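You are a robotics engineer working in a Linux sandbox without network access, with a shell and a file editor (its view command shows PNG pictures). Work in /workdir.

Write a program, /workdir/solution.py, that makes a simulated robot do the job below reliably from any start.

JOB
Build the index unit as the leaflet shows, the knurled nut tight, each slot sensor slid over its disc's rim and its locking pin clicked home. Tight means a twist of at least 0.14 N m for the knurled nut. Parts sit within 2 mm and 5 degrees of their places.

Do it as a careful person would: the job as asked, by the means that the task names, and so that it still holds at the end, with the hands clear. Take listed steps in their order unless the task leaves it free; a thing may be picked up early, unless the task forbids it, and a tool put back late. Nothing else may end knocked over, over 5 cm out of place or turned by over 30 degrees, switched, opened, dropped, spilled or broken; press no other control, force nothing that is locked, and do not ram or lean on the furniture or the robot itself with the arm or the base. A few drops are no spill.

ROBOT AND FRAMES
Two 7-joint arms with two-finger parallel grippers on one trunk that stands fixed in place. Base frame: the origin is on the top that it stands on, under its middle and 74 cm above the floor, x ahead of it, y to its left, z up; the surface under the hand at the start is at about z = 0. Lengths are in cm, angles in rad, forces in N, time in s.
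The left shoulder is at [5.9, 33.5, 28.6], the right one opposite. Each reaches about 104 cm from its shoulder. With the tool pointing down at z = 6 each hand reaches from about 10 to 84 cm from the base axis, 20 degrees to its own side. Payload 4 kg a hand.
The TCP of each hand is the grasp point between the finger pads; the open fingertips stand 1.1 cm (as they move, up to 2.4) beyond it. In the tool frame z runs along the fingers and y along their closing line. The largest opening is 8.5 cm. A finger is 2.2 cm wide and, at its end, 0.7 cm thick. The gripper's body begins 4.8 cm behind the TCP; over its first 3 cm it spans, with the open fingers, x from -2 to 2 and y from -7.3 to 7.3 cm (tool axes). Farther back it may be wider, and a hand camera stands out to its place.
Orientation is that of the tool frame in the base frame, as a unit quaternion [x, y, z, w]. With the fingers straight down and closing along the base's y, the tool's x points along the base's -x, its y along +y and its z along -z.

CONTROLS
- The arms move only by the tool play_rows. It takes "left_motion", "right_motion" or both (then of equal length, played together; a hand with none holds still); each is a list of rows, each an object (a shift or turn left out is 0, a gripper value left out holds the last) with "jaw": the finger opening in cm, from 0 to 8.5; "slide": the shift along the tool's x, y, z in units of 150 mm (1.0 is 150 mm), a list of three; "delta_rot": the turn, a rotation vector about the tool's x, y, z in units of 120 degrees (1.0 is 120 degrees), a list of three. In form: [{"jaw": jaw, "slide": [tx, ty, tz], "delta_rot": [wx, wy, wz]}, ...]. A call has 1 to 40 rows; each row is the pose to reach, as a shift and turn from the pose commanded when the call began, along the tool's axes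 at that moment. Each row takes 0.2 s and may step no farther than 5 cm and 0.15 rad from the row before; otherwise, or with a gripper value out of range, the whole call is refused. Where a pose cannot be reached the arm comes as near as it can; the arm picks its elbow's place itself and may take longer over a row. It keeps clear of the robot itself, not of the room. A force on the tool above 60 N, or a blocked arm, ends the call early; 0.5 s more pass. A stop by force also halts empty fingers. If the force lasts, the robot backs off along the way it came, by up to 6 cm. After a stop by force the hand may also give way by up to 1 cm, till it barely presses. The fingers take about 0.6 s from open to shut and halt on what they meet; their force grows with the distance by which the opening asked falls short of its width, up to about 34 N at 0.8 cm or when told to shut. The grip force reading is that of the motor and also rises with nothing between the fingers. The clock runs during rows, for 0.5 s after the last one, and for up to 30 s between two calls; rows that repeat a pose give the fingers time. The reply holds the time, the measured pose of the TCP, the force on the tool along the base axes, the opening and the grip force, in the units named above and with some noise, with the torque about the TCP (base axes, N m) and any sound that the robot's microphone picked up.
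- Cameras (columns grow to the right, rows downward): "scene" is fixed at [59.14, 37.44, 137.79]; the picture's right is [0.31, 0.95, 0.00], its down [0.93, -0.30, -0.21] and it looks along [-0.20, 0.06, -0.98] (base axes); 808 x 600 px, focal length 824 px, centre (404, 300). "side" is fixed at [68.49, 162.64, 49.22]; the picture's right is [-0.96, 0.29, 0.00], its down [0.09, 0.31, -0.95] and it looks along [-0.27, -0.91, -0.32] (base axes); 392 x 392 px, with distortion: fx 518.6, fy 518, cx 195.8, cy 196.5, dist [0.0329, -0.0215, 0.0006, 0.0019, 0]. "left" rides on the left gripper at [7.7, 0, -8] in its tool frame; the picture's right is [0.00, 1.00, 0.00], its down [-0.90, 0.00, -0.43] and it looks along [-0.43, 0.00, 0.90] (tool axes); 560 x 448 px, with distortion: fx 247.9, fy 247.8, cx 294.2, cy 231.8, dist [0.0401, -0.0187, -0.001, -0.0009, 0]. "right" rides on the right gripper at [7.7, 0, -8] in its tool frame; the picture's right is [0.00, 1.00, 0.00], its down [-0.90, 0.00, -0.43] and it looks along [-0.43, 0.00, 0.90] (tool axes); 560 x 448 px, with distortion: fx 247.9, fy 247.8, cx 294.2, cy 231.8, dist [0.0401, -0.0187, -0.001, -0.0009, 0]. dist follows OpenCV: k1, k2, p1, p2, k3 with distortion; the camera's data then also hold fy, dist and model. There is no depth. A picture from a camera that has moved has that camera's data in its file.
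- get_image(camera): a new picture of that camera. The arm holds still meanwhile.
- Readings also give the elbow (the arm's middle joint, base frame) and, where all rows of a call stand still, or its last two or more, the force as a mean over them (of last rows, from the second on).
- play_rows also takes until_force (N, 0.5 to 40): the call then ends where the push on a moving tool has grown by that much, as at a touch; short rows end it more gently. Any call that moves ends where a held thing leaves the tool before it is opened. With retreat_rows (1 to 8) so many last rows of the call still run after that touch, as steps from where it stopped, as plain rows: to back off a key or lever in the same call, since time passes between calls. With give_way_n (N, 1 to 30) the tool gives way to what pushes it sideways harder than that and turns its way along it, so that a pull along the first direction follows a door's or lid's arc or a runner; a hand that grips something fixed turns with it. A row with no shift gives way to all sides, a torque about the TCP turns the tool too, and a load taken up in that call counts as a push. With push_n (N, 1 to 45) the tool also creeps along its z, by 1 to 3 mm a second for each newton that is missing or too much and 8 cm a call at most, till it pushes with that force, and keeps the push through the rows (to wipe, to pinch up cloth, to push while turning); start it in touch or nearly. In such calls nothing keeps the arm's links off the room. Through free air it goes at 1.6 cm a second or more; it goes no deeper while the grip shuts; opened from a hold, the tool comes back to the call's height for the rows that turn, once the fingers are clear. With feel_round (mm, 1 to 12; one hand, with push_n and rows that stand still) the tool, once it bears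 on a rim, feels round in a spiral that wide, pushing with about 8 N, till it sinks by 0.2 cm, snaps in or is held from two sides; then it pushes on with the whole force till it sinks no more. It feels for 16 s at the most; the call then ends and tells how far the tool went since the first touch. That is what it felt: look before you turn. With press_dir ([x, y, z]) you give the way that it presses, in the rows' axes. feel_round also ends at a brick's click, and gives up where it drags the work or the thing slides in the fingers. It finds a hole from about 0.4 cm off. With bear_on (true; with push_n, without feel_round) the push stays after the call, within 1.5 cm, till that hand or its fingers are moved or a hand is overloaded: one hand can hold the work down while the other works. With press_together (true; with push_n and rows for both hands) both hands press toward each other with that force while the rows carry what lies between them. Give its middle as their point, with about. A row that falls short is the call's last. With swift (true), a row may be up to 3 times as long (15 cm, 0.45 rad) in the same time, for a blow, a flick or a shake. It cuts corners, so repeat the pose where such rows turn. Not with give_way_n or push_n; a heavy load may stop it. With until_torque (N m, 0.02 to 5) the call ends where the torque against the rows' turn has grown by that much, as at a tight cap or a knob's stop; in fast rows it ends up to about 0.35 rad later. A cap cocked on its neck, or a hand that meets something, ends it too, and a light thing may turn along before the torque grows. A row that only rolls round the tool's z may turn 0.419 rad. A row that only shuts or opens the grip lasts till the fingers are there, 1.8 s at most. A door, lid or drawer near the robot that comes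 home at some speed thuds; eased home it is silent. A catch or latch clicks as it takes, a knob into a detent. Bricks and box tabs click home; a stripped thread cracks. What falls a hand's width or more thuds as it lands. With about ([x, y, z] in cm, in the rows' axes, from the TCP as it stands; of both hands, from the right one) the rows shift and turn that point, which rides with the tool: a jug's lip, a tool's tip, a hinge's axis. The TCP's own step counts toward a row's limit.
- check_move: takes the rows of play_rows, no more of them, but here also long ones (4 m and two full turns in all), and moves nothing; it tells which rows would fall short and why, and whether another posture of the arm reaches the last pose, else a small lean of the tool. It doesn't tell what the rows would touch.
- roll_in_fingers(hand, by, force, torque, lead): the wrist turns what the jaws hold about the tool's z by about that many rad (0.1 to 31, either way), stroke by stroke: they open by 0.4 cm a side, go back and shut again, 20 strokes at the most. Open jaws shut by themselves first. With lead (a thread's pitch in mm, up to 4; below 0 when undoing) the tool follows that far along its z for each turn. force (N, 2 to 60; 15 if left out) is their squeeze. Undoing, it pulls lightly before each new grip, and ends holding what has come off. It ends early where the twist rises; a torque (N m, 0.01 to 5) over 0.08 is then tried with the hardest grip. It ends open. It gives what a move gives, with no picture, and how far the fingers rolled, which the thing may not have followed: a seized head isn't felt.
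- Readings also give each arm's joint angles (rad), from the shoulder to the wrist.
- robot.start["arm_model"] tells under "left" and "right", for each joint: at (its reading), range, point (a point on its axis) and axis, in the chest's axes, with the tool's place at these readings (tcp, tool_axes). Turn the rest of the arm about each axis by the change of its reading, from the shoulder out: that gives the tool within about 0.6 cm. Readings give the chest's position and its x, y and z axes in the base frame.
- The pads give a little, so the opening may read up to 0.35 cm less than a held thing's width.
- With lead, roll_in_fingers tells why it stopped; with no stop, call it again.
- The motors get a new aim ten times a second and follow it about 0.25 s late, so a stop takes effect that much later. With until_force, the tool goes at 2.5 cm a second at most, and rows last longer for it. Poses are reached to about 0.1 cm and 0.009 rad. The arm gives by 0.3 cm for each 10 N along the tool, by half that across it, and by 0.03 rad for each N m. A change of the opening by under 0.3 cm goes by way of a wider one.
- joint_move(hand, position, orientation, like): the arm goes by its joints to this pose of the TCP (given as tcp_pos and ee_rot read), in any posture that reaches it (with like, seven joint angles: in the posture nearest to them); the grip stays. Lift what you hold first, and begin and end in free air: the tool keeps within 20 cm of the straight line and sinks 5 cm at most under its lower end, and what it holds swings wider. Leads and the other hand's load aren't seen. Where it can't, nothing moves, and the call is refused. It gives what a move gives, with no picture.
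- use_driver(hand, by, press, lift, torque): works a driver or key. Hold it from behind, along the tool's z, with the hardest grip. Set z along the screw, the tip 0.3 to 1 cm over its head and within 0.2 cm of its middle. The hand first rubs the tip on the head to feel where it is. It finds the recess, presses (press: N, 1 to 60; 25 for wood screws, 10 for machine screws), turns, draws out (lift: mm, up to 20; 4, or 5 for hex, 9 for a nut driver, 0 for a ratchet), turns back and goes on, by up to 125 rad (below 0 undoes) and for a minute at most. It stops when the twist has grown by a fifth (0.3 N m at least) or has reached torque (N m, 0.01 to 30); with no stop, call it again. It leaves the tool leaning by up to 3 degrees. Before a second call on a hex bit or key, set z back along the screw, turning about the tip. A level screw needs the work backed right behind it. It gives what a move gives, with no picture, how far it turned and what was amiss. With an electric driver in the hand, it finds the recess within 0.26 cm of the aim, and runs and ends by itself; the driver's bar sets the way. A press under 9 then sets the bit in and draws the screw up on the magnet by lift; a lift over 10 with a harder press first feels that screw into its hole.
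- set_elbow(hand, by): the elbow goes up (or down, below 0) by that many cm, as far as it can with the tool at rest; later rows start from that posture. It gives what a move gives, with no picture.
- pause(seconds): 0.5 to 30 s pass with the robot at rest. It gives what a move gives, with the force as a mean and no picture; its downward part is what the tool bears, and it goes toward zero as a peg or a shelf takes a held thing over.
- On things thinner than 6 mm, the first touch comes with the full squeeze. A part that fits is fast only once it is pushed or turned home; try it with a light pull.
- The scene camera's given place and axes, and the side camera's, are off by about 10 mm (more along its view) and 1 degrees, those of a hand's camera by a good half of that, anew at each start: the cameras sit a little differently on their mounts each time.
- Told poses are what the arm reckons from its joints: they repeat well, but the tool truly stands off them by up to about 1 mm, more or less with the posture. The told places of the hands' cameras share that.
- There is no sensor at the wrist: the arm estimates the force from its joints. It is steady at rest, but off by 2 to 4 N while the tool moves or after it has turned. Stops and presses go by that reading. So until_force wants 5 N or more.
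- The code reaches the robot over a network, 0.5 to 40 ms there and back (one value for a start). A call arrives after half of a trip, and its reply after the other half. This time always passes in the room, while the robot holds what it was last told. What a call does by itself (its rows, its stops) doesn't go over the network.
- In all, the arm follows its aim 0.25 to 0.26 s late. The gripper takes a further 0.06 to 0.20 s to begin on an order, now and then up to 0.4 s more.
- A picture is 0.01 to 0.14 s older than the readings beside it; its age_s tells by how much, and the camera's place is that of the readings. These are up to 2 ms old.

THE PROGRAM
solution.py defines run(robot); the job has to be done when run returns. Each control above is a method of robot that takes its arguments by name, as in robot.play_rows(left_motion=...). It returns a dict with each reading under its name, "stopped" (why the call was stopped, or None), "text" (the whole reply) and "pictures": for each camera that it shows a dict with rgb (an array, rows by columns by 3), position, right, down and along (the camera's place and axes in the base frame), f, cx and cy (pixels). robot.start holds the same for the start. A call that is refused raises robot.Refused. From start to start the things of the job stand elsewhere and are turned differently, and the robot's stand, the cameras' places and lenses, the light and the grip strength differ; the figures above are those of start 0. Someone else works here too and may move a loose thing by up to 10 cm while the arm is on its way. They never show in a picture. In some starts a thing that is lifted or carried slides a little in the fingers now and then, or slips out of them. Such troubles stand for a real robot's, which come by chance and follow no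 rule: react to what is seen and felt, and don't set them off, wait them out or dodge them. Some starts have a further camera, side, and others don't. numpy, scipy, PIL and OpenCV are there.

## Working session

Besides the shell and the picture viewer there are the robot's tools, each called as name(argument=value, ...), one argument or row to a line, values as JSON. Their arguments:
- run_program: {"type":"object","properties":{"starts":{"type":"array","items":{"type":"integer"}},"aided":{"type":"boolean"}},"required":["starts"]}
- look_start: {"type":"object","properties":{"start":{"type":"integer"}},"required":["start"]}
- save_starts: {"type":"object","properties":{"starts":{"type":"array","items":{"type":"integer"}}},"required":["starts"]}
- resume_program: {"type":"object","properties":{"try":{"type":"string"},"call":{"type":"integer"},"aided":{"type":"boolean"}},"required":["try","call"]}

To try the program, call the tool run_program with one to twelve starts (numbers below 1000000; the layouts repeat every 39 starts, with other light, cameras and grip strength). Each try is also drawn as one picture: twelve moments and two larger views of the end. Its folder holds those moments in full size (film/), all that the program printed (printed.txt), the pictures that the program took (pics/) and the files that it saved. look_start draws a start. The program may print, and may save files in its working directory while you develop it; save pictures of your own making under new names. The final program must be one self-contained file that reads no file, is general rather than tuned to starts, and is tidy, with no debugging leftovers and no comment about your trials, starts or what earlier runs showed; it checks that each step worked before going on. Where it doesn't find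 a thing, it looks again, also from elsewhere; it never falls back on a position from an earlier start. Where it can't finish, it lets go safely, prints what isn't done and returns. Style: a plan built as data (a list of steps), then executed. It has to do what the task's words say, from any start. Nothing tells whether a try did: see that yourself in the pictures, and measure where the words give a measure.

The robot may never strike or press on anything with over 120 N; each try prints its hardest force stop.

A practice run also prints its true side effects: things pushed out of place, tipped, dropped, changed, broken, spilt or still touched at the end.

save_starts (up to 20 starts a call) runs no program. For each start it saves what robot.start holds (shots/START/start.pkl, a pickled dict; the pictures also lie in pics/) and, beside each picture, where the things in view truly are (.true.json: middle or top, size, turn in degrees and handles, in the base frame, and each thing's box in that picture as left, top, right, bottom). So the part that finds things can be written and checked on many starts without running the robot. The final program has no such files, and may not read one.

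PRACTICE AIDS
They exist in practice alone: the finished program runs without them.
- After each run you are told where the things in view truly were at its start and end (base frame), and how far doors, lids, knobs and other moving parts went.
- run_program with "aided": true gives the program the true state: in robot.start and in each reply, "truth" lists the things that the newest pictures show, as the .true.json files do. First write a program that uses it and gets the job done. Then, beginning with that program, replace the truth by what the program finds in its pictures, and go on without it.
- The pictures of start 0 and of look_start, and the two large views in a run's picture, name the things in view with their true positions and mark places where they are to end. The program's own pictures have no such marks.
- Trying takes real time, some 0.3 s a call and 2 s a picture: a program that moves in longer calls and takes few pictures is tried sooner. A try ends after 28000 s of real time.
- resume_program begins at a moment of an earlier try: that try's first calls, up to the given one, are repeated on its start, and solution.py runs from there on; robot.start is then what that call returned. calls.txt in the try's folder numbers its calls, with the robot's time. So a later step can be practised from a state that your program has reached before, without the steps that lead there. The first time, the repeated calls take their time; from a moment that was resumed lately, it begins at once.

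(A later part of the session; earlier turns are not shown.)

```bash
cd /workdir && wc -l src/* && cat dev/build.sh dev/wrap.py
```

```text
   83 src/10_geometry.py
   86 src/20_shapes.py
   50 src/25_things.py
   41 src/28_hand.py
  289 src/30_vision.py
   75 src/40_chain.py
   92 src/50_arm.py
  158 src/60_bench.py
  466 src/70_job.py
 1340 total
#!/bin/bash
# build.sh final | build.sh "python settings"
cd /workdir
if [ "$1" = final ]; then cat src/*.py > solution.py; else (cat src/*.py dev/wrap.py; echo "$1") > solution.py; fi
python3 -c "import solution" && wc -l solution.py; rm -rf __pycache__


# ======================= development wrapper (not part of the final program)
import pickle, time, traceback, builtins
np.set_printoptions(suppress=True,precision=2,linewidth=220)
DEV=dict(truth=None,views=[],n=0,b=None,step='')
def log(*a): builtins.print(*a,file=open('log.txt','a'))
NAMES={'bearing':'ball bearing','shaft':'index shaft','pulley':'timing pulley','spacer':'spacer ring','nut':'knurled nut','short sensor':'short slot sensor','tall sensor':'tall slot sensor','first pin':'locking pin','second pin':'locking pin'}
def tr(name,near=None):
    c=[t for t in DEV['truth'] or [] if t['name']==NAMES.get(name,name)]
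    if not c: return None
    return min(c,key=lambda t:0 if near is None else np.linalg.norm(np.array(t['centre'][:2])-near[:2]))
def ts(name,near=None):
    t=tr(name,near); return '' if t is None else f"TRUE {t['centre']} y{t['yaw']} t{t['tilt']} z{t['foot_top_z'][0]}"
def fs(F): return f"{F[:3,3]} y{heading(F[:,0]):.1f} l{lean(F):.1f}"
def tf(F): return f"{F[:3,3]} y{heading(F[:,1])-90:.0f} t{np.degrees(np.arcsin(-F[2,0])):.0f}"
_call=Arm.call
def call(self,control,goal,**k):
    DEV['n']+=1
    try: return _call(self,control,goal,**k)
    finally:
        r=self.reply; DEV['truth']=r.get('truth') or DEV['truth']
        rows=k.get(self.side+'_motion'); o={a:b for a,b in k.items() if a.startswith('until')}
        if rows and 'jaw' in rows[0]: o['jaw']=round(rows[0]['jaw'],2)
        if any('out of reach' in x for x in r) and 'by' not in k: log('  SHORT',[(x,r[x]) for x in r if 'out of reach' in x],self.joints())
        b=DEV['b']; nm=DEV.get('part')
        log('   .',DEV['n'],r['time_s'],'rows' if rows else 'swing',o or '',tf(goal),'err',(self.tool()-goal)[:3,3],'F',self.reading('contact_force'),self.reading('torque')[2],'w',self.jaw(),(r['stopped'] or '')[:40],r.get('heard') or '',ts(nm,goal[:3,3]) if nm else '',rel() if nm=='nut' else '')
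Arm.call=call
_view=Arm.view
class Spy:
    def __init__(s,r): s.r=r
    def __getattr__(s,k): return getattr(s.r,k)
    def get_image(s,**k):
        g=s.r.get_image(**k); DEV['truth']=g.get('truth') or DEV['truth']; return g
def view(self,camera):
    DEV['n']+=1; v=_view(self,camera); b=DEV['b']
    who=[f.name for f in traceback.extract_stack() if f.name in dir(Builder) or f.name in('survey','get_bearings')]
    DEV['views'].append(dict(n=DEV['n'],who=who,part=DEV.get('part'),pic={k:x for k,x in v.picture.items() if k!='rgb'},png=cv2.imencode('.png',v.picture['rgb'])[1],tool=v.tool,jaw=v.jaw,cam=tuple(camera),truth=DEV['truth'],hold=b.hold,flat=b.flat,things={k:f for k,(s,f) in b.bench.things.items()}))
    log('   . view',len(DEV['views'])-1,'call',DEV['n'],who[-1]); return v
Arm.view=view
def trace(cls,name,show):
    f=getattr(cls,name) if cls else globals()[name]
    def g(*a,**k):
        t=time.time(); r=f(*a,**k)
        try: log(' ',name,show(r,*a),f'({time.time()-t:.0f}s)')
        except Exception as e: log(' ',name,'??',e)
        return r
    setattr(cls,name,g) if cls else globals().__setitem__(name,g)
trace(None,'calibrate',lambda r,*a:f"{len(a[0])} {untwist(inverse(TOLD_MOUNT)@r[0].mount)*[1,1,1,57,57,57]} {r[0].gains} {fs(r[1])}")
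trace(None,'sightings',lambda r,*a:str([k for k,v in globals().items() if v is a[0]][0])+' '+' | '.join(f'{s:.2f} {fs(F)}' for s,F in r[:2]))
trace(Handler,'search',lambda r,b,p:p.name+' '+fs(b.bench.frame(p.name))+' '+ts(p.name,b.bench.frame(p.name)[:3,3]))
trace(Handler,'plan_move',lambda r,b,p:f"{tf(r[0].tool)} -> {tf(r[1]@inverse(b.bench.frame(p.name))@r[0].tool)} {'' if r[2] else 'RELAY'}")
trace(None,'held_pose',lambda r,s,h,v:f"{(r-h)[:3,3]} {np.degrees(untwist(r@inverse(h))[4]):.1f} was {fs(v.tool@h)} "+ts(DEV['part'],v.tool[:3,3]))
trace(Handler,'lower',lambda r,b,*a:f"gap {r:.2f}")
trace(Handler,'check_seat',lambda r,b,p,seat,v:f"{((F:=settle(p.shape,seat,[v],b.bench.others(p.name),(4,2.5,1.5)))-seat)[:3,3]} like {likeness(p.shape,F,[v],b.bench.others(p.name)):.2f} "+ts(p.name,seat[:3,3]))
trace(Builder,'nut_gap',lambda r,b:f"{r:.2f} "+ts('nut')+' '+rel())
def rel():
    a,b=tr('nut'),tr('shaft') or tr('home disc'); return f"rel {(a['yaw']-b['yaw'])%360} {b['name'][:5]} {b['yaw']}" if a and b else ''
_find_turn=find_turn
def find_turn(shape,frame,*a):
    F=_find_turn(shape,frame,*a); t=tr([p.name for p in PARTS if p.shape is shape][0])
    e=t and wrap(heading(F[:,0])-t['yaw']); log('  find_turn','err',e and round(e,1))
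    return F@pose(yaw=-e) if t and CHEAT_FLAT else F
_carry_out=carry_out
def carry_out(builder,step,arguments):
    DEV['b']=builder; DEV['part']=arguments[0] if arguments else 'nut' if 'nut' in step.__name__ or 'notch' in step.__name__ else None
    def s(b,*a):
        log('STEP',step.__name__,*a,'call',DEV['n'],f"real {time.time()-DEV['t0']:.0f}")
        try:
            step(b,*a)
        except Trouble as e: log('  TROUBLE',e); raise
    r=_carry_out(builder,s,arguments)
    if STOP_AFTER in (step.__name__,*arguments): raise KeyboardInterrupt
    return r
_run=run
_init=Builder.__init__
def init(self,robot):
    _init(self,robot)
    if RESUME:
        name,n,first=RESUME; r=[r for r in pickle.load(open(f'/workdir/runs/{name}/views.pkl','rb')) if r['n']<=n][-1]
        self.bench.camera=Camera(*r['cam']); self.flat=r['flat']; DEV['n']=n
        sh={'plate':PLATE,'leaflet':EASEL,'board':BOARD,**{p.name:p.shape for p in PARTS}}
        self.bench.things.update({k:(sh[k],F) for k,F in r['things'].items() if k in sh})
        del PLAN[:[first in p[0] for p in PLAN].index(True)]
Builder.__init__=init
def run(robot):
    DEV['t0']=time.time()
    try: _run(Spy(robot))
    except KeyboardInterrupt: pass
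    except Exception: log(traceback.format_exc()); print('EXC')
    finally: log('END',DEV['n'],f"real {time.time()-DEV['t0']:.0f}"); pickle.dump(DEV['views'],open('views.pkl','wb'))
RESUME=None; CHEAT_FLAT=False; STOP_AFTER=None
```

```bash
cd /workdir && cat src/10_geometry.py src/20_shapes.py src/25_things.py src/28_hand.py
```

```text
from functools import lru_cache
from typing import NamedTuple

import cv2
import numpy as np
from scipy.ndimage import gaussian_filter1d, median_filter
from scipy.optimize import least_squares
from scipy.spatial.transform import Rotation


# ---------------------------------------------------------------- geometry

def pose(x=0.0, y=0.0, z=0.0, yaw=0.0, pitch=0.0, roll=0.0):
    """A 4 x 4 pose: turned about z, then about its own y and x."""
    yaw, pitch, roll = np.radians([yaw, pitch, roll])
    return twist([x, y, z, 0, 0, yaw]) @ twist([0, 0, 0, 0, pitch, 0]) @ twist([0, 0, 0, roll, 0, 0])


def shift(vector):
    matrix = np.eye(4)
    matrix[:len(vector), 3] = vector
    return matrix


def raised(frame, height):
    return shift([0, 0, height]) @ frame


def twist(vector):
    """The pose for a shift and a rotation vector (rad), six numbers in all."""
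    matrix = shift(vector[:3])
    matrix[:3, :3] = cv2.Rodrigues(np.array(vector[3:], float))[0]
    return matrix


def untwist(frame):
    return np.r_[frame[:3, 3], Rotation.from_matrix(frame[:3, :3]).as_rotvec()]


def inverse(frame):
    return np.linalg.inv(frame)


def apply(frame, points):
    return np.asarray(points) @ frame[:3, :3].T + frame[:3, 3]


def heading(vector):
    return np.degrees(np.arctan2(vector[1], vector[0]))


def lean(frame):
    return np.degrees(np.arccos(np.clip(frame[2, 2], -1, 1)))


def wrap(angle, period=360):
    return (angle + period / 2) % period - period / 2


def tool_pose(point, yaw, tilt=0.0):
    """Fingers down and the camera looking toward yaw; tilt swings the fingers that way too."""
    return pose(*point, yaw, 180 - tilt)


def grid(*axes):
    return np.stack(np.meshgrid(*axes, indexing='ij'), -1).reshape(-1, len(axes))


def at_height(points, height):
    return np.c_[points, np.full(len(points), height)]


def unit(angles):
    return np.stack([np.cos(angles), np.sin(angles)], -1)


def turned(frame, centre, angle):
    """The frame after a turn about the upright line through centre."""
    return pose(*centre[:3], angle) @ shift(-centre[:3]) @ frame


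def apart(frame, other):
    return np.linalg.norm(frame[:3, 3] - other[:3, 3])


# ------------------------------------------------------------------ shapes

def circle(radius, x=0.0, y=0.0, flat=None):
    """A round polygon; flat cuts it off that far from its middle, on the -y side."""
    cut = np.arccos(flat / radius) if flat else np.pi / 32
    angles = np.linspace(cut, 2 * np.pi - cut, 32)
    return np.c_[x + radius * np.sin(angles), y - radius * np.cos(angles)]


def box(xs, ys):
    (left, right), (front, back) = sorted(xs), sorted(ys)
    return np.array([[left, front], [right, front], [right, back], [left, back]], float)


class Prism:
    """An upright prism over a convex polygon; with no height, a hole or mark on a face."""

    def __init__(self, corners, low, high=None, paint=None, detail=1):
        self.corners, self.paint = corners, paint
        self.solid = high is not None
        self.low, self.high = low, high if self.solid else low
        sides = np.roll(corners, -1, 0) - corners
        lengths = np.linalg.norm(sides, axis=1)
        sides /= lengths[:, None]
        self.normals = sides[:, ::-1] * [1, -1]
        self.offsets = np.sum(self.normals * corners, 1)
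        self.sharp = np.sum(sides * np.roll(sides, 1, 0), 1) < 0.9
        self.spacing = 0.08 * np.sqrt(lengths.sum())
        run = np.arange(0.5, detail * lengths.sum() / self.spacing) * self.spacing / detail
        side = np.searchsorted(np.cumsum(lengths), run)
        self.rim = corners[side] + sides[side] * (run - (np.cumsum(lengths) - lengths)[side])[:, None]
        self.rim_ways = sides[side]
        self.middle = np.r_[self.rim.mean(0), (self.low + self.high) / 2]
        self.face = at_height(self.rim - self.spacing * self.normals[side], max(self.middle[2], self.high - 0.3))

    def edges(self, eye):
        """Points on the edges and the silhouette, and the way that each edge runs."""
        levels = {self.low, self.high}
        facing = self.normals @ eye[:2] > self.offsets
        posts = self.corners[self.sharp | (facing != np.roll(facing, 1))]
        heights = np.arange(self.low + self.spacing / 2, self.high, self.spacing)
        points = [at_height(self.rim, z) for z in levels] + [at_height(posts, z) for z in heights]
        ways = [at_height(self.rim_ways, 0)] * len(levels) + [at_height(0 * posts, 1)] * len(heights)
        return np.hstack([np.vstack(points), np.vstack(ways)])

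    def hides(self, points, eye):
        normals = np.vstack([at_height(self.normals, 0), [0, 0, 1], [0, 0, -1]])
        room = np.r_[self.offsets, self.high, -self.low] - 0.01 - points @ normals.T
        rate = (eye - points) @ normals.T + 1e-9
        share = room / rate
        return np.where(rate < 0, share, 0).max(1) < np.where(rate > 0, share, 1).min(1)

    def distance(self, points):
        beside = (points[:, :2] @ self.normals.T - self.offsets).max(1)
        beyond = np.maximum(points[:, 2] - self.high, self.low - points[:, 2])
        return np.where(np.minimum(beside, beyond) > 0, np.hypot(beside, beyond), np.maximum(beside, beyond))


class Shape:
    """A body made of prisms. It is looked for by the first painted one.

    turns: how many headings it takes to tell it from afar; falls: the ways that it can lie."""

    def __init__(self, *prisms, turns=1, falls=()):
        self.prisms = prisms
        self.painted = [prism for prism in prisms if prism.paint]
        self.rests = [(np.eye(4), turns)] + [(fall, 48) for fall in falls]
        self.solids = [prism for prism in prisms if prism.solid]
        self.points = np.vstack([at_height(prism.rim[::2], z) for prism in self.solids for z in (prism.low, prism.high)])
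        self.height = self.points[:, 2].max()

    def hides(self, points, eye):
        return np.any([prism.hides(points, eye) for prism in self.solids], 0)

    def outline(self, eye):
        edges = np.vstack([prism.edges(eye) for prism in self.prisms])
        return np.hsplit(edges[~self.hides(edges[:, :3], eye)], 2)

    def distance(self, points):
        """How far the points are from the body; beyond 3 cm, just that."""
        near = np.all((points > self.points.min(0) - 3) & (points < self.points.max(0) + 3), 1)
        distances = np.full(len(points), 3.0)
        distances[near] = np.min([prism.distance(points[near]) for prism in self.solids], 0)
        return distances


def slot(angle, width, inner):
    corners = at_height(box([inner, 2.6], [-width / 2, width / 2]), 0)
    return apply(pose(yaw=angle), corners)[:, :2]


def disc(paint, *cuts):
    return Shape(Prism(circle(2.74), 0, 0.2, paint), Prism(circle(1.2), 0.2, 1.1),
                 Prism(D_BORE, 1.1, detail=3), *[Prism(cut, 0.2, detail=2 / len(cuts) ** 0.3) for cut in cuts])


def sensor(paint, top):
    """About the foot of its post; the fork points to -x."""
    prong = box([-1.55, -0.75], [-0.4, 0.4])
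    return Shape(Prism(box([-0.75, 0.45], [-1, 1]), top - 1.75, top, paint),
                 Prism(box([-0.45, 0.45], [-1, 1]), 1, top - 1.75),
                 Prism(box([-0.45, 3.55], [-1, 1]), 0, 1, paint), Prism(circle(0.3, 2.37), 1),
                 Prism(prong, top - 1.45, top - 1.1), Prism(prong, top - 0.55, top - 0.2),
                 turns=60, falls=[pose(z=1, roll=90), pose(z=1, roll=-90)])


D_BORE = circle(0.61, flat=0.49)
PLATE = Shape(
    Prism(circle(2.3), 1.2, 2.45, 'dark'), Prism(box([-9.76, 9.76], [-3.58, 3.58]), 0, 1.2),
    Prism(circle(1.65), 2.45), Prism(box([-2.6, 2.6], [-3.37, -2.7]), 1.2, paint='gold'),
    *[Prism(circle(0.35, *at), 1.27) for at in grid([-8.8, 8.8], [-2.7, 2.7])],
    *[Prism(circle(0.3, x), 1.2) for x in (-6.08, 6.08)],
    *[Prism(box([2.7 * x, 3.28 * x], [-1.42, 1.42]), 1.2, 1.6) for x in (-1, 1)],
    *[Prism(box([3.28 * x, 9.36 * x], [1.05 * y, 1.42 * y]), 1.2, 1.42) for x, y in grid([-1, 1], [-1, 1])],
    turns=120)
BOARD = Shape(Prism(circle(0.6), 2.2, paint='dark'), Prism(box([-2.1, 10.9], [-2.8, 2.8]), 0, 2.2),
              Prism(circle(0.3, 5), 2.2), Prism(circle(0.3, 8.8), 2.2), turns=120)
BEARING = Shape(Prism(circle(1.33), 1.6, paint='red'), Prism(circle(1.58), 0, 1.6),
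                Prism(circle(0.86), 1.6), Prism(circle(0.66), 1.6))
SHAFT = Shape(Prism(circle(1.1), 1.5, 2.3, 'steel'), Prism(circle(0.6), 0, 1.5),
              Prism(circle(0.6, flat=0.44), 2.3, 7.0, detail=2), Prism(circle(0.39), 7.0, 8.05, 'steel'), Prism(circle(0.3), 8.2),
              falls=[pose(z=1.34, pitch=96)])
PULLEY = Shape(Prism(circle(2), 0, 1.8, 'gold'), Prism(D_BORE, 1.8, detail=3))
SLOTTED_DISC = disc('steel', *[slot(angle, 0.2, 2.27) for angle in range(0, 360, 30)])
SPACER = Shape(Prism(circle(1), 0.06, 0.94, 'red'), Prism(circle(0.63), 0.94))
HOME_DISC = disc('black', slot(-90, 0.75, 2.1))
NUT = Shape(Prism(circle(1.28), 0.3, 1.4, 'gold'), Prism(circle(0.4), 1.4), Prism(circle(0.8), 0, 0.3))
TALL_SENSOR, SHORT_SENSOR = sensor('orange', 7.75), sensor('blue', 5.65)
PIN = Shape(Prism(circle(0.75), 1.95, 3.58, 'green'), Prism(circle(0.28), 0, 1.95), falls=[pose(z=0.66, pitch=88)])
LEAFLET = Shape(Prism(box([-21, 21], [0, 29.7]), -0.05, 0), Prism(box([-10.1, 10.1], [0.8, 26.6]), 0),
                Prism(box([-20.2, 20.2], [9.4, 18]), 0))
EASEL = Shape(Prism(box([-21.2, 21.2], [-0.6, 30]), -10, 0.1))
ARM_BASE = Shape(Prism(circle(5.4)[::4], -1, 34))
TRUNK = Shape(Prism(circle(5.5)[::2], -1, 8), Prism(box([-11, 7.5], [-2.9, 2.9]), 6, 11), Prism(box([-11, 1.7], [-2, 2]), 10, 80))


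# -------------------------------------------------------------------- hand

def fingertip(jaw):
    """How far the fingertips stand beyond the TCP; they swing on links."""
    return np.sqrt(5.75 ** 2 - (jaw / 2 - 0.55) ** 2) - 3.33


def section(xs, ys, z):
    return at_height(grid(xs, ys), z)


def fingers(jaw):
    """Both fingers in the tool's frame, as blocks of eight corners."""
    inner, tip = jaw / 2, fingertip(jaw)
    profile = [(1.1, inner, inner + 0.75, tip), (1.1, inner, inner + 1.4, tip - 3.75),
               (1.95, inner + 0.3, inner + 3.1, tip - 5.3), (2, jaw / 4, 6.8, -6.4)]
    return [np.vstack([section([-x, x], [side * near, side * far], z) for x, near, far, z in ends])
            for side in (-1, 1) for ends in zip(profile, profile[1:])]


def block(xs, ys, zs):
    return grid(zs, xs, ys)[:, [1, 2, 0]]


PALM = block([-2.2, 2.2], [-6.8, 6.8], [-6.9, -10])
HOUSINGS = [block([-3.8, 3.8], [-4.2, 4.2], [-7.8, -36]), block([3.5, 10.6], [-2, 2], [-7.6, -12.5]),
            block([-6.3, 0], [-3, 3], [-9.5, -14]), block([0, 8.5], [-4.5, 4.5], [-15, -19])]


@lru_cache
def hand_points(jaw):
    """Points that fill the hand, each with the distance that it is to keep from things."""
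    filled = []
    for corners in fingers(jaw) + [PALM] + HOUSINGS:
        spacing = min(0.3 + 0.12 * (fingertip(jaw) - corners[:, 2].mean()), 2)
        shares = [np.linspace([1, 0], [0, 1], int(size / spacing) + 2) for size in np.ptp(corners, axis=0)[[2, 0, 1]]]
        filled.append(np.einsum('ai,bj,ck,ijkd', *shares, corners.reshape(2, 2, 2, 3)).reshape(-1, 3))
    points = np.vstack(filled)
    return np.c_[points, np.minimum(0.03 + 0.05 * (fingertip(jaw) - points[:, 2]), 0.6)]
```

```bash
cd /workdir && cat src/30_vision.py src/40_chain.py
```

```text
# ------------------------------------------------------------------ vision

TOLD_MOUNT = pose(7.7, 0, -8, pitch=-25.46) @ pose(yaw=90)
TABLE_COLOUR = np.array([172, 166, 150])
STAY = np.zeros((1, 3))


class Camera(NamedTuple):
    """The hand camera's place on the tool, its colour gains, and a margin round the fingers (px)."""
    mount: np.ndarray = TOLD_MOUNT
    gains: np.ndarray = np.ones(3)
    margin: int = 20


def ramp(values, zero, one):
    return np.clip((values - zero) / (one - zero), 0, 1)


def blur(image, sigma):
    return cv2.GaussianBlur(image, (0, 0), sigma)


def sample(image, pixels, interpolation=cv2.INTER_LINEAR):
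    """The image's values at an array of pixels; zero outside it."""
    count = pixels.size // 2
    table = np.resize(np.float32(pixels), (count // 64 + 1, 64, 2))
    values = cv2.remap(image, table, None, interpolation).reshape(-1, *image.shape[2:])
    return values[:count].reshape(*pixels.shape[:-1], *image.shape[2:])


def paint_maps(image, scale):
    """For each paint, how much each pixel looks like it, from 0 to 1; scale is in px per cm."""
    hue, saturation, value = cv2.split(cv2.cvtColor(image, cv2.COLOR_RGB2HSV))
    coarse = cv2.resize(image, None, fx=1 / scale, fy=1 / scale, interpolation=cv2.INTER_AREA)
    around = cv2.resize(cv2.medianBlur(cv2.convertScaleAbs(coarse), 11), image.shape[1::-1])

    def tint(middle, width, pale):
        return ramp(np.abs(wrap(hue - middle)), width + 6, width) * ramp(saturation, pale, pale + 0.15)

    return dict(red=tint(355, 15, 0.2), orange=tint(23, 8, 0.4), gold=tint(48, 10, 0.25),
                green=tint(130, 35, 0.25), blue=tint(218, 15, 0.4), dark=ramp(value, 130, 80),
                black=0.6 * ramp(value, 70, 45) + 0.4 * ramp(value, 160, 110) * ramp(saturation, 0.5, 0.35),
                steel=ramp(np.abs(image - around).max(2), 5, 30) * ramp(saturation, 0.4, 0.25) * ramp(value, 35, 55))


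def edge_field(image):
    """Squared gradients with their angle doubled, so that both polarities add up."""
    image = blur(image, 0.6)
    across, down = cv2.Scharr(image, -1, 1, 0) / 32, cv2.Scharr(image, -1, 0, 1) / 32
    return np.dstack([np.mean(across ** 2 - down ** 2, 2), np.mean(2 * across * down, 2)])


class View:
    """A picture of the hand's camera, and where the tool stood for it."""

    FAINT_EDGE = 12

    def __init__(self, picture, tool, jaw, camera):
        self.picture, self.tool, self.jaw, self.camera = picture, tool, jaw, tool @ camera.mount
        image = np.float32(picture['rgb'] * camera.gains)
        self.paints = paint_maps(image, picture['f'] / max(self.camera[2, 3], 10))
        self.edges = edge_field(image)
        self.clear_edges = self.edges / (np.linalg.norm(self.edges, axis=2)[..., None] + self.FAINT_EDGE)
        self.open = np.ones(picture['rgb'].shape[:2], np.uint8)
        for corners in fingers(jaw) + [PALM]:
            cv2.fillConvexPoly(self.open, cv2.convexHull(np.int32(self.pixels(tool, corners))), 0)
        self.open = cv2.erode(self.open, None, iterations=camera.margin)

    def project(self, points):
        """Pixels of points that are given in the camera's frame."""
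        lens = self.picture
        k1, k2, p1, p2, k3 = lens.get('dist', [0] * 5)
        x, y = np.moveaxis(points[..., :2] / np.maximum(points[..., 2:], 1), -1, 0)
        square = np.minimum(x * x + y * y, 2.5)
        gain = 1 + square * (k1 + square * (k2 + square * k3)) + 2 * (p1 * y + p2 * x)
        return np.stack([lens['cx'] + lens['f'] * (x * gain + p2 * square),
                         lens['cy'] + lens.get('fy', lens['f']) * (y * gain + p1 * square)], -1)

    def pixels(self, frame, points):
        return self.project(apply(inverse(self.camera) @ frame, points))

    def sees(self, points, blockers=()):
        seen = sample(self.open, self.pixels(np.eye(4), points), cv2.INTER_NEAREST) > 0
        for shape, frame in blockers:
            seen[seen] = ~shape.hides(apply(inverse(frame), points[seen]), (inverse(frame) @ self.camera)[:3, 3])
        return seen

    def outline(self, shape, frame, blockers=()):
        """The shape's edge points in view, their pixels and the edges' normals in the picture."""
        points, ways = shape.outline((inverse(frame) @ self.camera)[:3, 3])
        seen = self.sees(apply(frame, points), blockers)
        pixels = self.pixels(frame, points[seen])
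        runs = self.pixels(frame, points[seen] + 0.01 * ways[seen]) - pixels
        return points[seen], pixels, np.arctan2(runs[:, 0], -runs[:, 1])

    def find_edges(self, pixels, normals, reach):
        """How far along each normal the picture's edge lies, and how clear it is."""
        steps = np.linspace(-reach, reach, 21)
        around = pixels[:, None] + steps[:, None] * unit(normals)[:, None]
        energy = np.sum(sample(self.edges, around, cv2.INTER_CUBIC) * unit(2 * normals)[:, None], 2)
        before, here, after = energy[:, :-2], energy[:, 1:-1], energy[:, 2:]
        peaks = np.where((here > before) & (here > after) & (here > 0), here, 0)
        best = np.argmax(peaks ** 0.25 * np.exp(-(steps[1:-1] / reach) ** 2), 1)
        before, here, after, peak = [table[np.arange(len(best)), best] for table in (before, here, after, peaks)]
        nudge = np.clip((after - before) / (2 * np.maximum(2 * here - before - after, 1e-6)), -1, 1)
        return steps[best + 1] + nudge * reach / 10, peak / (peak + self.FAINT_EDGE)


def edge_scores(shape, frame, views, moves=STAY, blockers=()):
    """The share of the outline that the pictures bear out, for each small move of the shape."""
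    total, count = np.zeros(len(moves)), 5
    for view in views:
        points, _, normals = view.outline(shape, frame, blockers)
        pixels = view.pixels(np.eye(4), apply(frame, points) + moves[:, None])
        total += np.sum(sample(view.clear_edges, pixels) * unit(2 * normals), (1, 2))
        count += len(points)
    return total / count


def paint_scores(shape, frame, views, moves=STAY, blockers=()):
    """How well the shape's painted faces show their paints, for each small move of the shape."""
    product = 1
    for prism in shape.painted:
        total, count, face = np.zeros(len(moves)), 1, apply(frame, prism.face)
        for view in views:
            seen = face[view.sees(face, blockers)]
            total += sample(view.paints[prism.paint], view.pixels(np.eye(4), seen + moves[:, None])).sum(1)
            count += len(seen)
        product *= total / count
    return product ** (1 / len(shape.painted))


def adjust(shape, views, placing, spread, reaches=(4, 2.5, 1.5), blockers=()):
    """Fit the numbers in placing(numbers, view), the shape's pose, to the pictures' edges."""
    spread = np.array(spread, float)
    scaled = np.zeros(len(spread))
    for reach in reaches:
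        matches = []
        for view in views:
            points, pixels, normals = view.outline(shape, placing(scaled * spread, view), blockers)
            if len(points):
                offsets, weights = view.find_edges(pixels, normals, reach)
                matches.append((view, points, unit(normals), np.sum(pixels * unit(normals), 1) + offsets, weights))

        def misfits(trial):
            rows = [trial]
            for view, points, normals, targets, weights in matches:
                error = np.sum(view.pixels(placing(trial * spread, view), points) * normals, 1) - targets
                rows.append(weights * error / np.sqrt(1 + (3 * error / reach) ** 2))
            return np.concatenate(rows)

        scaled = least_squares(misfits, scaled, method='lm', max_nfev=12 * len(spread)).x
    return scaled * spread


def paint_from_above(paint, points, views, blockers):
    total, weight = 0, 0.3
    for view in views:
        seen = view.sees(points, blockers) / (1 + np.sum((points - view.camera[:3, 3]) ** 2, 1) / 50 ** 2)
        total += seen * sample(view.paints[paint], view.pixels(np.eye(4), points))
        weight += seen
    return np.float32(total / weight)


def spots(prisms, rest, views, area, blockers):
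    """Places where the pictures agree on round patches like these prisms, the clearest first."""
    step = 0.4
    axes = [np.arange(low, high, step) for low, high in area]
    layers = [grid(*axes, apply(rest, prism.middle)[2:]) for prism in prisms]
    image = np.min([paint_from_above(prisms[0].paint, layer, views, blockers) for layer in layers], 0)
    sigma = 0.75 * prisms[0].offsets.mean() / step
    image = blur(image.reshape(len(axes[0]), -1), sigma)
    xx, xy, yy = [cv2.Sobel(image, -1, 2 - down, down) for down in range(3)]
    patch = -(xx + yy + 0.7 * np.hypot(xx - yy, 2 * xy)) * sigma ** 2 / 4
    peaks = np.flatnonzero((patch == cv2.dilate(patch, None, iterations=2)) & (patch > 0.05))
    return layers[0][peaks[np.argsort(-patch.flat[peaks])]]


def nearest_views(views, point, blockers):
    seeing = [view for view in views if view.sees(point[None], blockers)[0]]
    return sorted(seeing, key=lambda view: np.linalg.norm(view.camera[:3, 3] - point))[:4]


def settle(shape, frame, views, blockers=(), reaches=(2.5, 1.5), rise=0.05):
    """The frame, shifted and turned on the table till it fits the pictures best."""
    def placing(numbers, view=None):
        return pose(*frame[:3, 3] + numbers[:3], numbers[3]) @ shift(-frame[:3, 3]) @ frame

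    return placing(adjust(shape, views, placing, [0.5, 0.5, rise, 4], reaches, blockers))


def likeness(shape, frame, views, blockers=()):
    return (edge_scores(shape, frame, views, STAY, blockers) * paint_scores(shape, frame, views, STAY, blockers) ** 0.5)[0]


def best_fit(shape, frames, moves, views, blockers=()):
    scores = np.array([edge_scores(shape, frame, views, moves, blockers) for frame in frames])
    frame, move = np.unravel_index(scores.argmax(), scores.shape)
    return shift(moves[move]) @ frames[frame]


def sightings(shape, views, area, known):
    """Where the shape may rest in that area, apart from the known things: (likeness, frame), the best first."""
    moves = grid(*[np.linspace(-0.8, 0.8, 9)] * 2, [0])
    blockers = [(other, frame) for other, frame in known if other in (EASEL, ARM_BASE, TRUNK)]
    found = []
    for rest, turns in shape.rests:
        free = [spot for spot in spots(shape.painted[:1 if turns > 1 else None], rest, views, area, blockers)
                if all(other.distance(apply(inverse(frame), [spot]))[0] > 0.8 for other, frame in known)]
        for spot in free[:8 if turns > 1 else 24]:
            near = nearest_views(views, spot, blockers)
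            about_spot = shift(-apply(rest, shape.painted[0].middle)) @ rest
            frames = np.array([pose(*spot, 360 * turn / turns) @ about_spot for turn in range(turns)])
            paints = np.array([paint_scores(shape, frame, near[:3], moves[::2]).max() for frame in frames])
            if paints.max() > 0.15:
                frame = best_fit(shape, frames[paints > 0.75 * paints.max()], moves, near[:3], blockers)
                frame = settle(shape, frame, near, blockers)
                found.append((likeness(shape, frame, near, blockers) * (0.7 if lean(rest) else 1), frame))
    return sorted(found, key=lambda sighting: -sighting[0])


def find_turn(shape, frame, views, blockers=()):
    """The frame of a round thing, turned till its flat or notch fits the pictures."""
    frames = [frame @ pose(yaw=yaw) for yaw in range(360)]
    scores = [edge_scores(shape, frame, views, STAY, blockers)[0] for frame in frames]
    return frames[gaussian_filter1d(scores, 3, mode='wrap').argmax()]


def find_notch(frame, views, blockers):
    """The home disc's frame, turned to where its rim changes shade; dark things may show through the notch."""
    ring, total = apply(frame, at_height(2.45 * unit(np.radians(np.arange(-90, 270))), 0.2)), 0
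    for view in views:
        shade = np.log(sample(view.picture['rgb'], view.pixels(np.eye(4), ring)).mean(1) + 10)
        total += view.sees(ring, blockers) * np.minimum(np.abs(shade - median_filter(shade, 61, mode='wrap')), 0.6)
    return frame @ pose(yaw=gaussian_filter1d(total, 6, mode='wrap').argmax())


def find_leaflet(views, plate):
    """The leaflet leans somewhere behind the plate and roughly faces it."""
    frames = [plate @ pose(0, 18, 0.4, yaw, roll=60) for yaw in np.arange(-35, 35, 0.7)]
    near = nearest_views(views, apply(plate, [0, 22, 10]), ())
    frame = best_fit(LEAFLET, frames, np.outer(np.arange(-12, 15, 0.25), plate[:3, 1]), near)
    frame = best_fit(LEAFLET, [frame], np.outer(np.arange(-25, 25, 0.2), frame[:3, 0]), near)
    frame = settle(LEAFLET, frame, near)
    return edge_scores(LEAFLET, frame, near)[0], frame


def calibrate(views, plate):
    """From pictures of the plate: the camera's true place on the hand, and the plate's frame."""
    spread = np.array([0.6, 0.6, 1, 0.01, 0.01, 0.01, 2, 2, 0.05, 3])
    moves = grid(*[np.linspace(-2.5, 2.5, 25)] * 2, [0])
    marks = grid([-2, 2], [-2, 2], [1.2])
    views = [view for view in views if view.sees(apply(plate, marks)).all()]
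    fits = {}
    for view in views:
        frame = best_fit(PLATE, [plate @ pose(z=z, yaw=yaw) for z, yaw in grid([-1, 0, 1], [-2, 0, 2])], moves, [view])
        frame = settle(PLATE, frame, [view], rise=1)
        if edge_scores(PLATE, frame, [view])[0] > 0.5:
            fits[view] = view.pixels(frame, marks)

    def placing(numbers, view):
        return view.camera @ inverse(view.tool @ TOLD_MOUNT @ twist(numbers[:6])) @ plate @ pose(*numbers[6:])

    def misfits(numbers):
        errors = [view.pixels(placing(numbers, view), marks) - pixels for view, pixels in fits.items()]
        return np.r_[np.ravel(errors), numbers / spread]

    rough = least_squares(misfits, 0 * spread, x_scale=spread, loss='soft_l1').x
    fine = rough + adjust(PLATE, views, lambda numbers, view: placing(rough + numbers, view), spread, (3, 2, 1.5))
    plate = plate @ pose(*fine[6:])
    table = apply(plate, at_height(circle(11), 0))
    colours = [sample(view.picture['rgb'], view.pixels(np.eye(4), table))[view.sees(table)] for view in views]
    gains = TABLE_COLOUR / np.median(np.vstack(colours), 0)
    return Camera(TOLD_MOUNT @ twist(fine[:6]), gains, 3), pose(*plate[:2, 3], 0, heading(plate[:, 0]))


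def held_pose(shape, hold, view):
    """The pose of a held thing in the tool's frame, after it may have slid or swung in the fingers."""
    pads = pose(z=fingertip(view.jaw) - 0.6)
    slides = np.outer(np.arange(-0.9, 0.3, 0.03), [0, 0, 1])
    hold = inverse(view.tool) @ best_fit(shape, [view.tool @ hold], slides, [view])

    def placing(numbers, _=None):
        x, z, swing = numbers
        return raised(view.tool @ pads @ pose(x, pitch=swing) @ inverse(pads) @ hold, z)

    return inverse(view.tool) @ placing(adjust(shape, [view], placing, [0.01, 0.3, 1], (3, 1.5)))


# -------------------------------------------------------------- kinematics

class Chain:
    """Forward and inverse kinematics of one arm, from the model that the robot tells."""

    LIMIT_MARGINS = np.array([0.1, 0.1, 0.1, 0.04, 0.1, 0.05, 0.3])

    def __init__(self, start, side):
        model = start['arm_model'][side]
        chest = shift(start['chest position'])
        chest[:3, :3] = np.transpose(start['chest axes'])
        tool = shift(model['tcp'])
        tool[:3, :3] = Rotation.from_matrix(np.transpose(model['tool_axes'])).as_matrix()
        self.tool = chest @ tool
        self.at = np.array(model['at'])
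        self.axes = np.array(model['axis']) @ chest[:3, :3].T
        self.points = apply(chest, model['point'])
        self.low = np.array(model['range'])[:, 0] + self.LIMIT_MARGINS
        self.high = np.array(model['range'])[:, 1] - self.LIMIT_MARGINS
        self.shoulder = np.r_[self.points[0, :2], self.points[1, 2]]
        ends = [self.shoulder, self.points[3], self.points[5], self.tool[:3, 3]]
        self.upper, self.fore, self.hand = np.linalg.norm(np.diff(ends, axis=0), axis=1)

    def forward(self, joints):
        """The tool's pose and its Jacobian."""
        moved, axes, points = np.eye(4), [], []
        for axis, point, angle in zip(self.axes, self.points, joints - self.at):
            axes.append(moved[:3, :3] @ axis)
            points.append(apply(moved, point))
            moved = moved @ twist(np.r_[point, axis * angle]) @ shift(-point)
        tool = moved @ self.tool
        return tool, np.hstack([np.cross(axes, tool[:3, 3] - points), axes]).T

    def wrist(self, tool):
        return tool[:3, 3] - self.hand * tool[:3, 2] - self.shoulder

    def elbow_bend(self, tool):
        span = np.sum(self.wrist(tool) ** 2) - self.upper ** 2 - self.fore ** 2
        return np.arccos(np.clip(span / (2 * self.upper * self.fore), -1, 1))

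    def spans(self, tool):
        return 0.3 < self.elbow_bend(tool) < self.high[3]

    def posture(self, goal):
        """Rough joint angles for a tool pose, elbow up and wrist unflipped."""
        wrist, bend = self.wrist(goal), self.elbow_bend(goal)
        reach = np.hypot(*wrist[:2])
        upper = np.arctan2(reach, wrist[2]) - np.arctan2(
            self.fore * np.sin(bend), self.upper + self.fore * np.cos(bend))
        fingers = np.pi - np.arctan2(goal[:2, 2] @ wrist[:2] / reach, -goal[2, 2])
        swing = np.radians(heading(wrist)) * self.axes[0, 2]
        joints = np.array([swing, upper, 0, bend, 0, fingers - upper - bend, 0])
        joints[6] = np.radians(heading((inverse(self.forward(joints)[0]) @ goal)[:, 0]))
        return joints

    def solve(self, goal, near=None):
        """Joint angles for a tool pose, near the given ones or else elbow up; None if there are none."""
        if not self.spans(goal):
            return None
        joints = self.posture(goal) if near is None else near
        scale = np.array([1, 1, 1, 30, 30, 30])
        for _ in range(25):
            joints = np.clip(joints, self.low, self.high)
            tool, jacobian = self.forward(joints)
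            error = np.r_[goal[:3, 3] - tool[:3, 3], untwist(goal @ inverse(tool))[3:]] * scale
            if np.linalg.norm(error) < 0.05:
                return joints
            step = np.zeros(7)
            for _ in range(2):
                free = jacobian * scale[:, None] * np.where(step < 0, joints > self.low, (joints < self.high) | (step == 0))
                step = free.T @ np.linalg.solve(free @ free.T + 4 * np.eye(6), error)
            joints = joints + step / max(1, np.abs(step).max() / 0.3)
        return None
```

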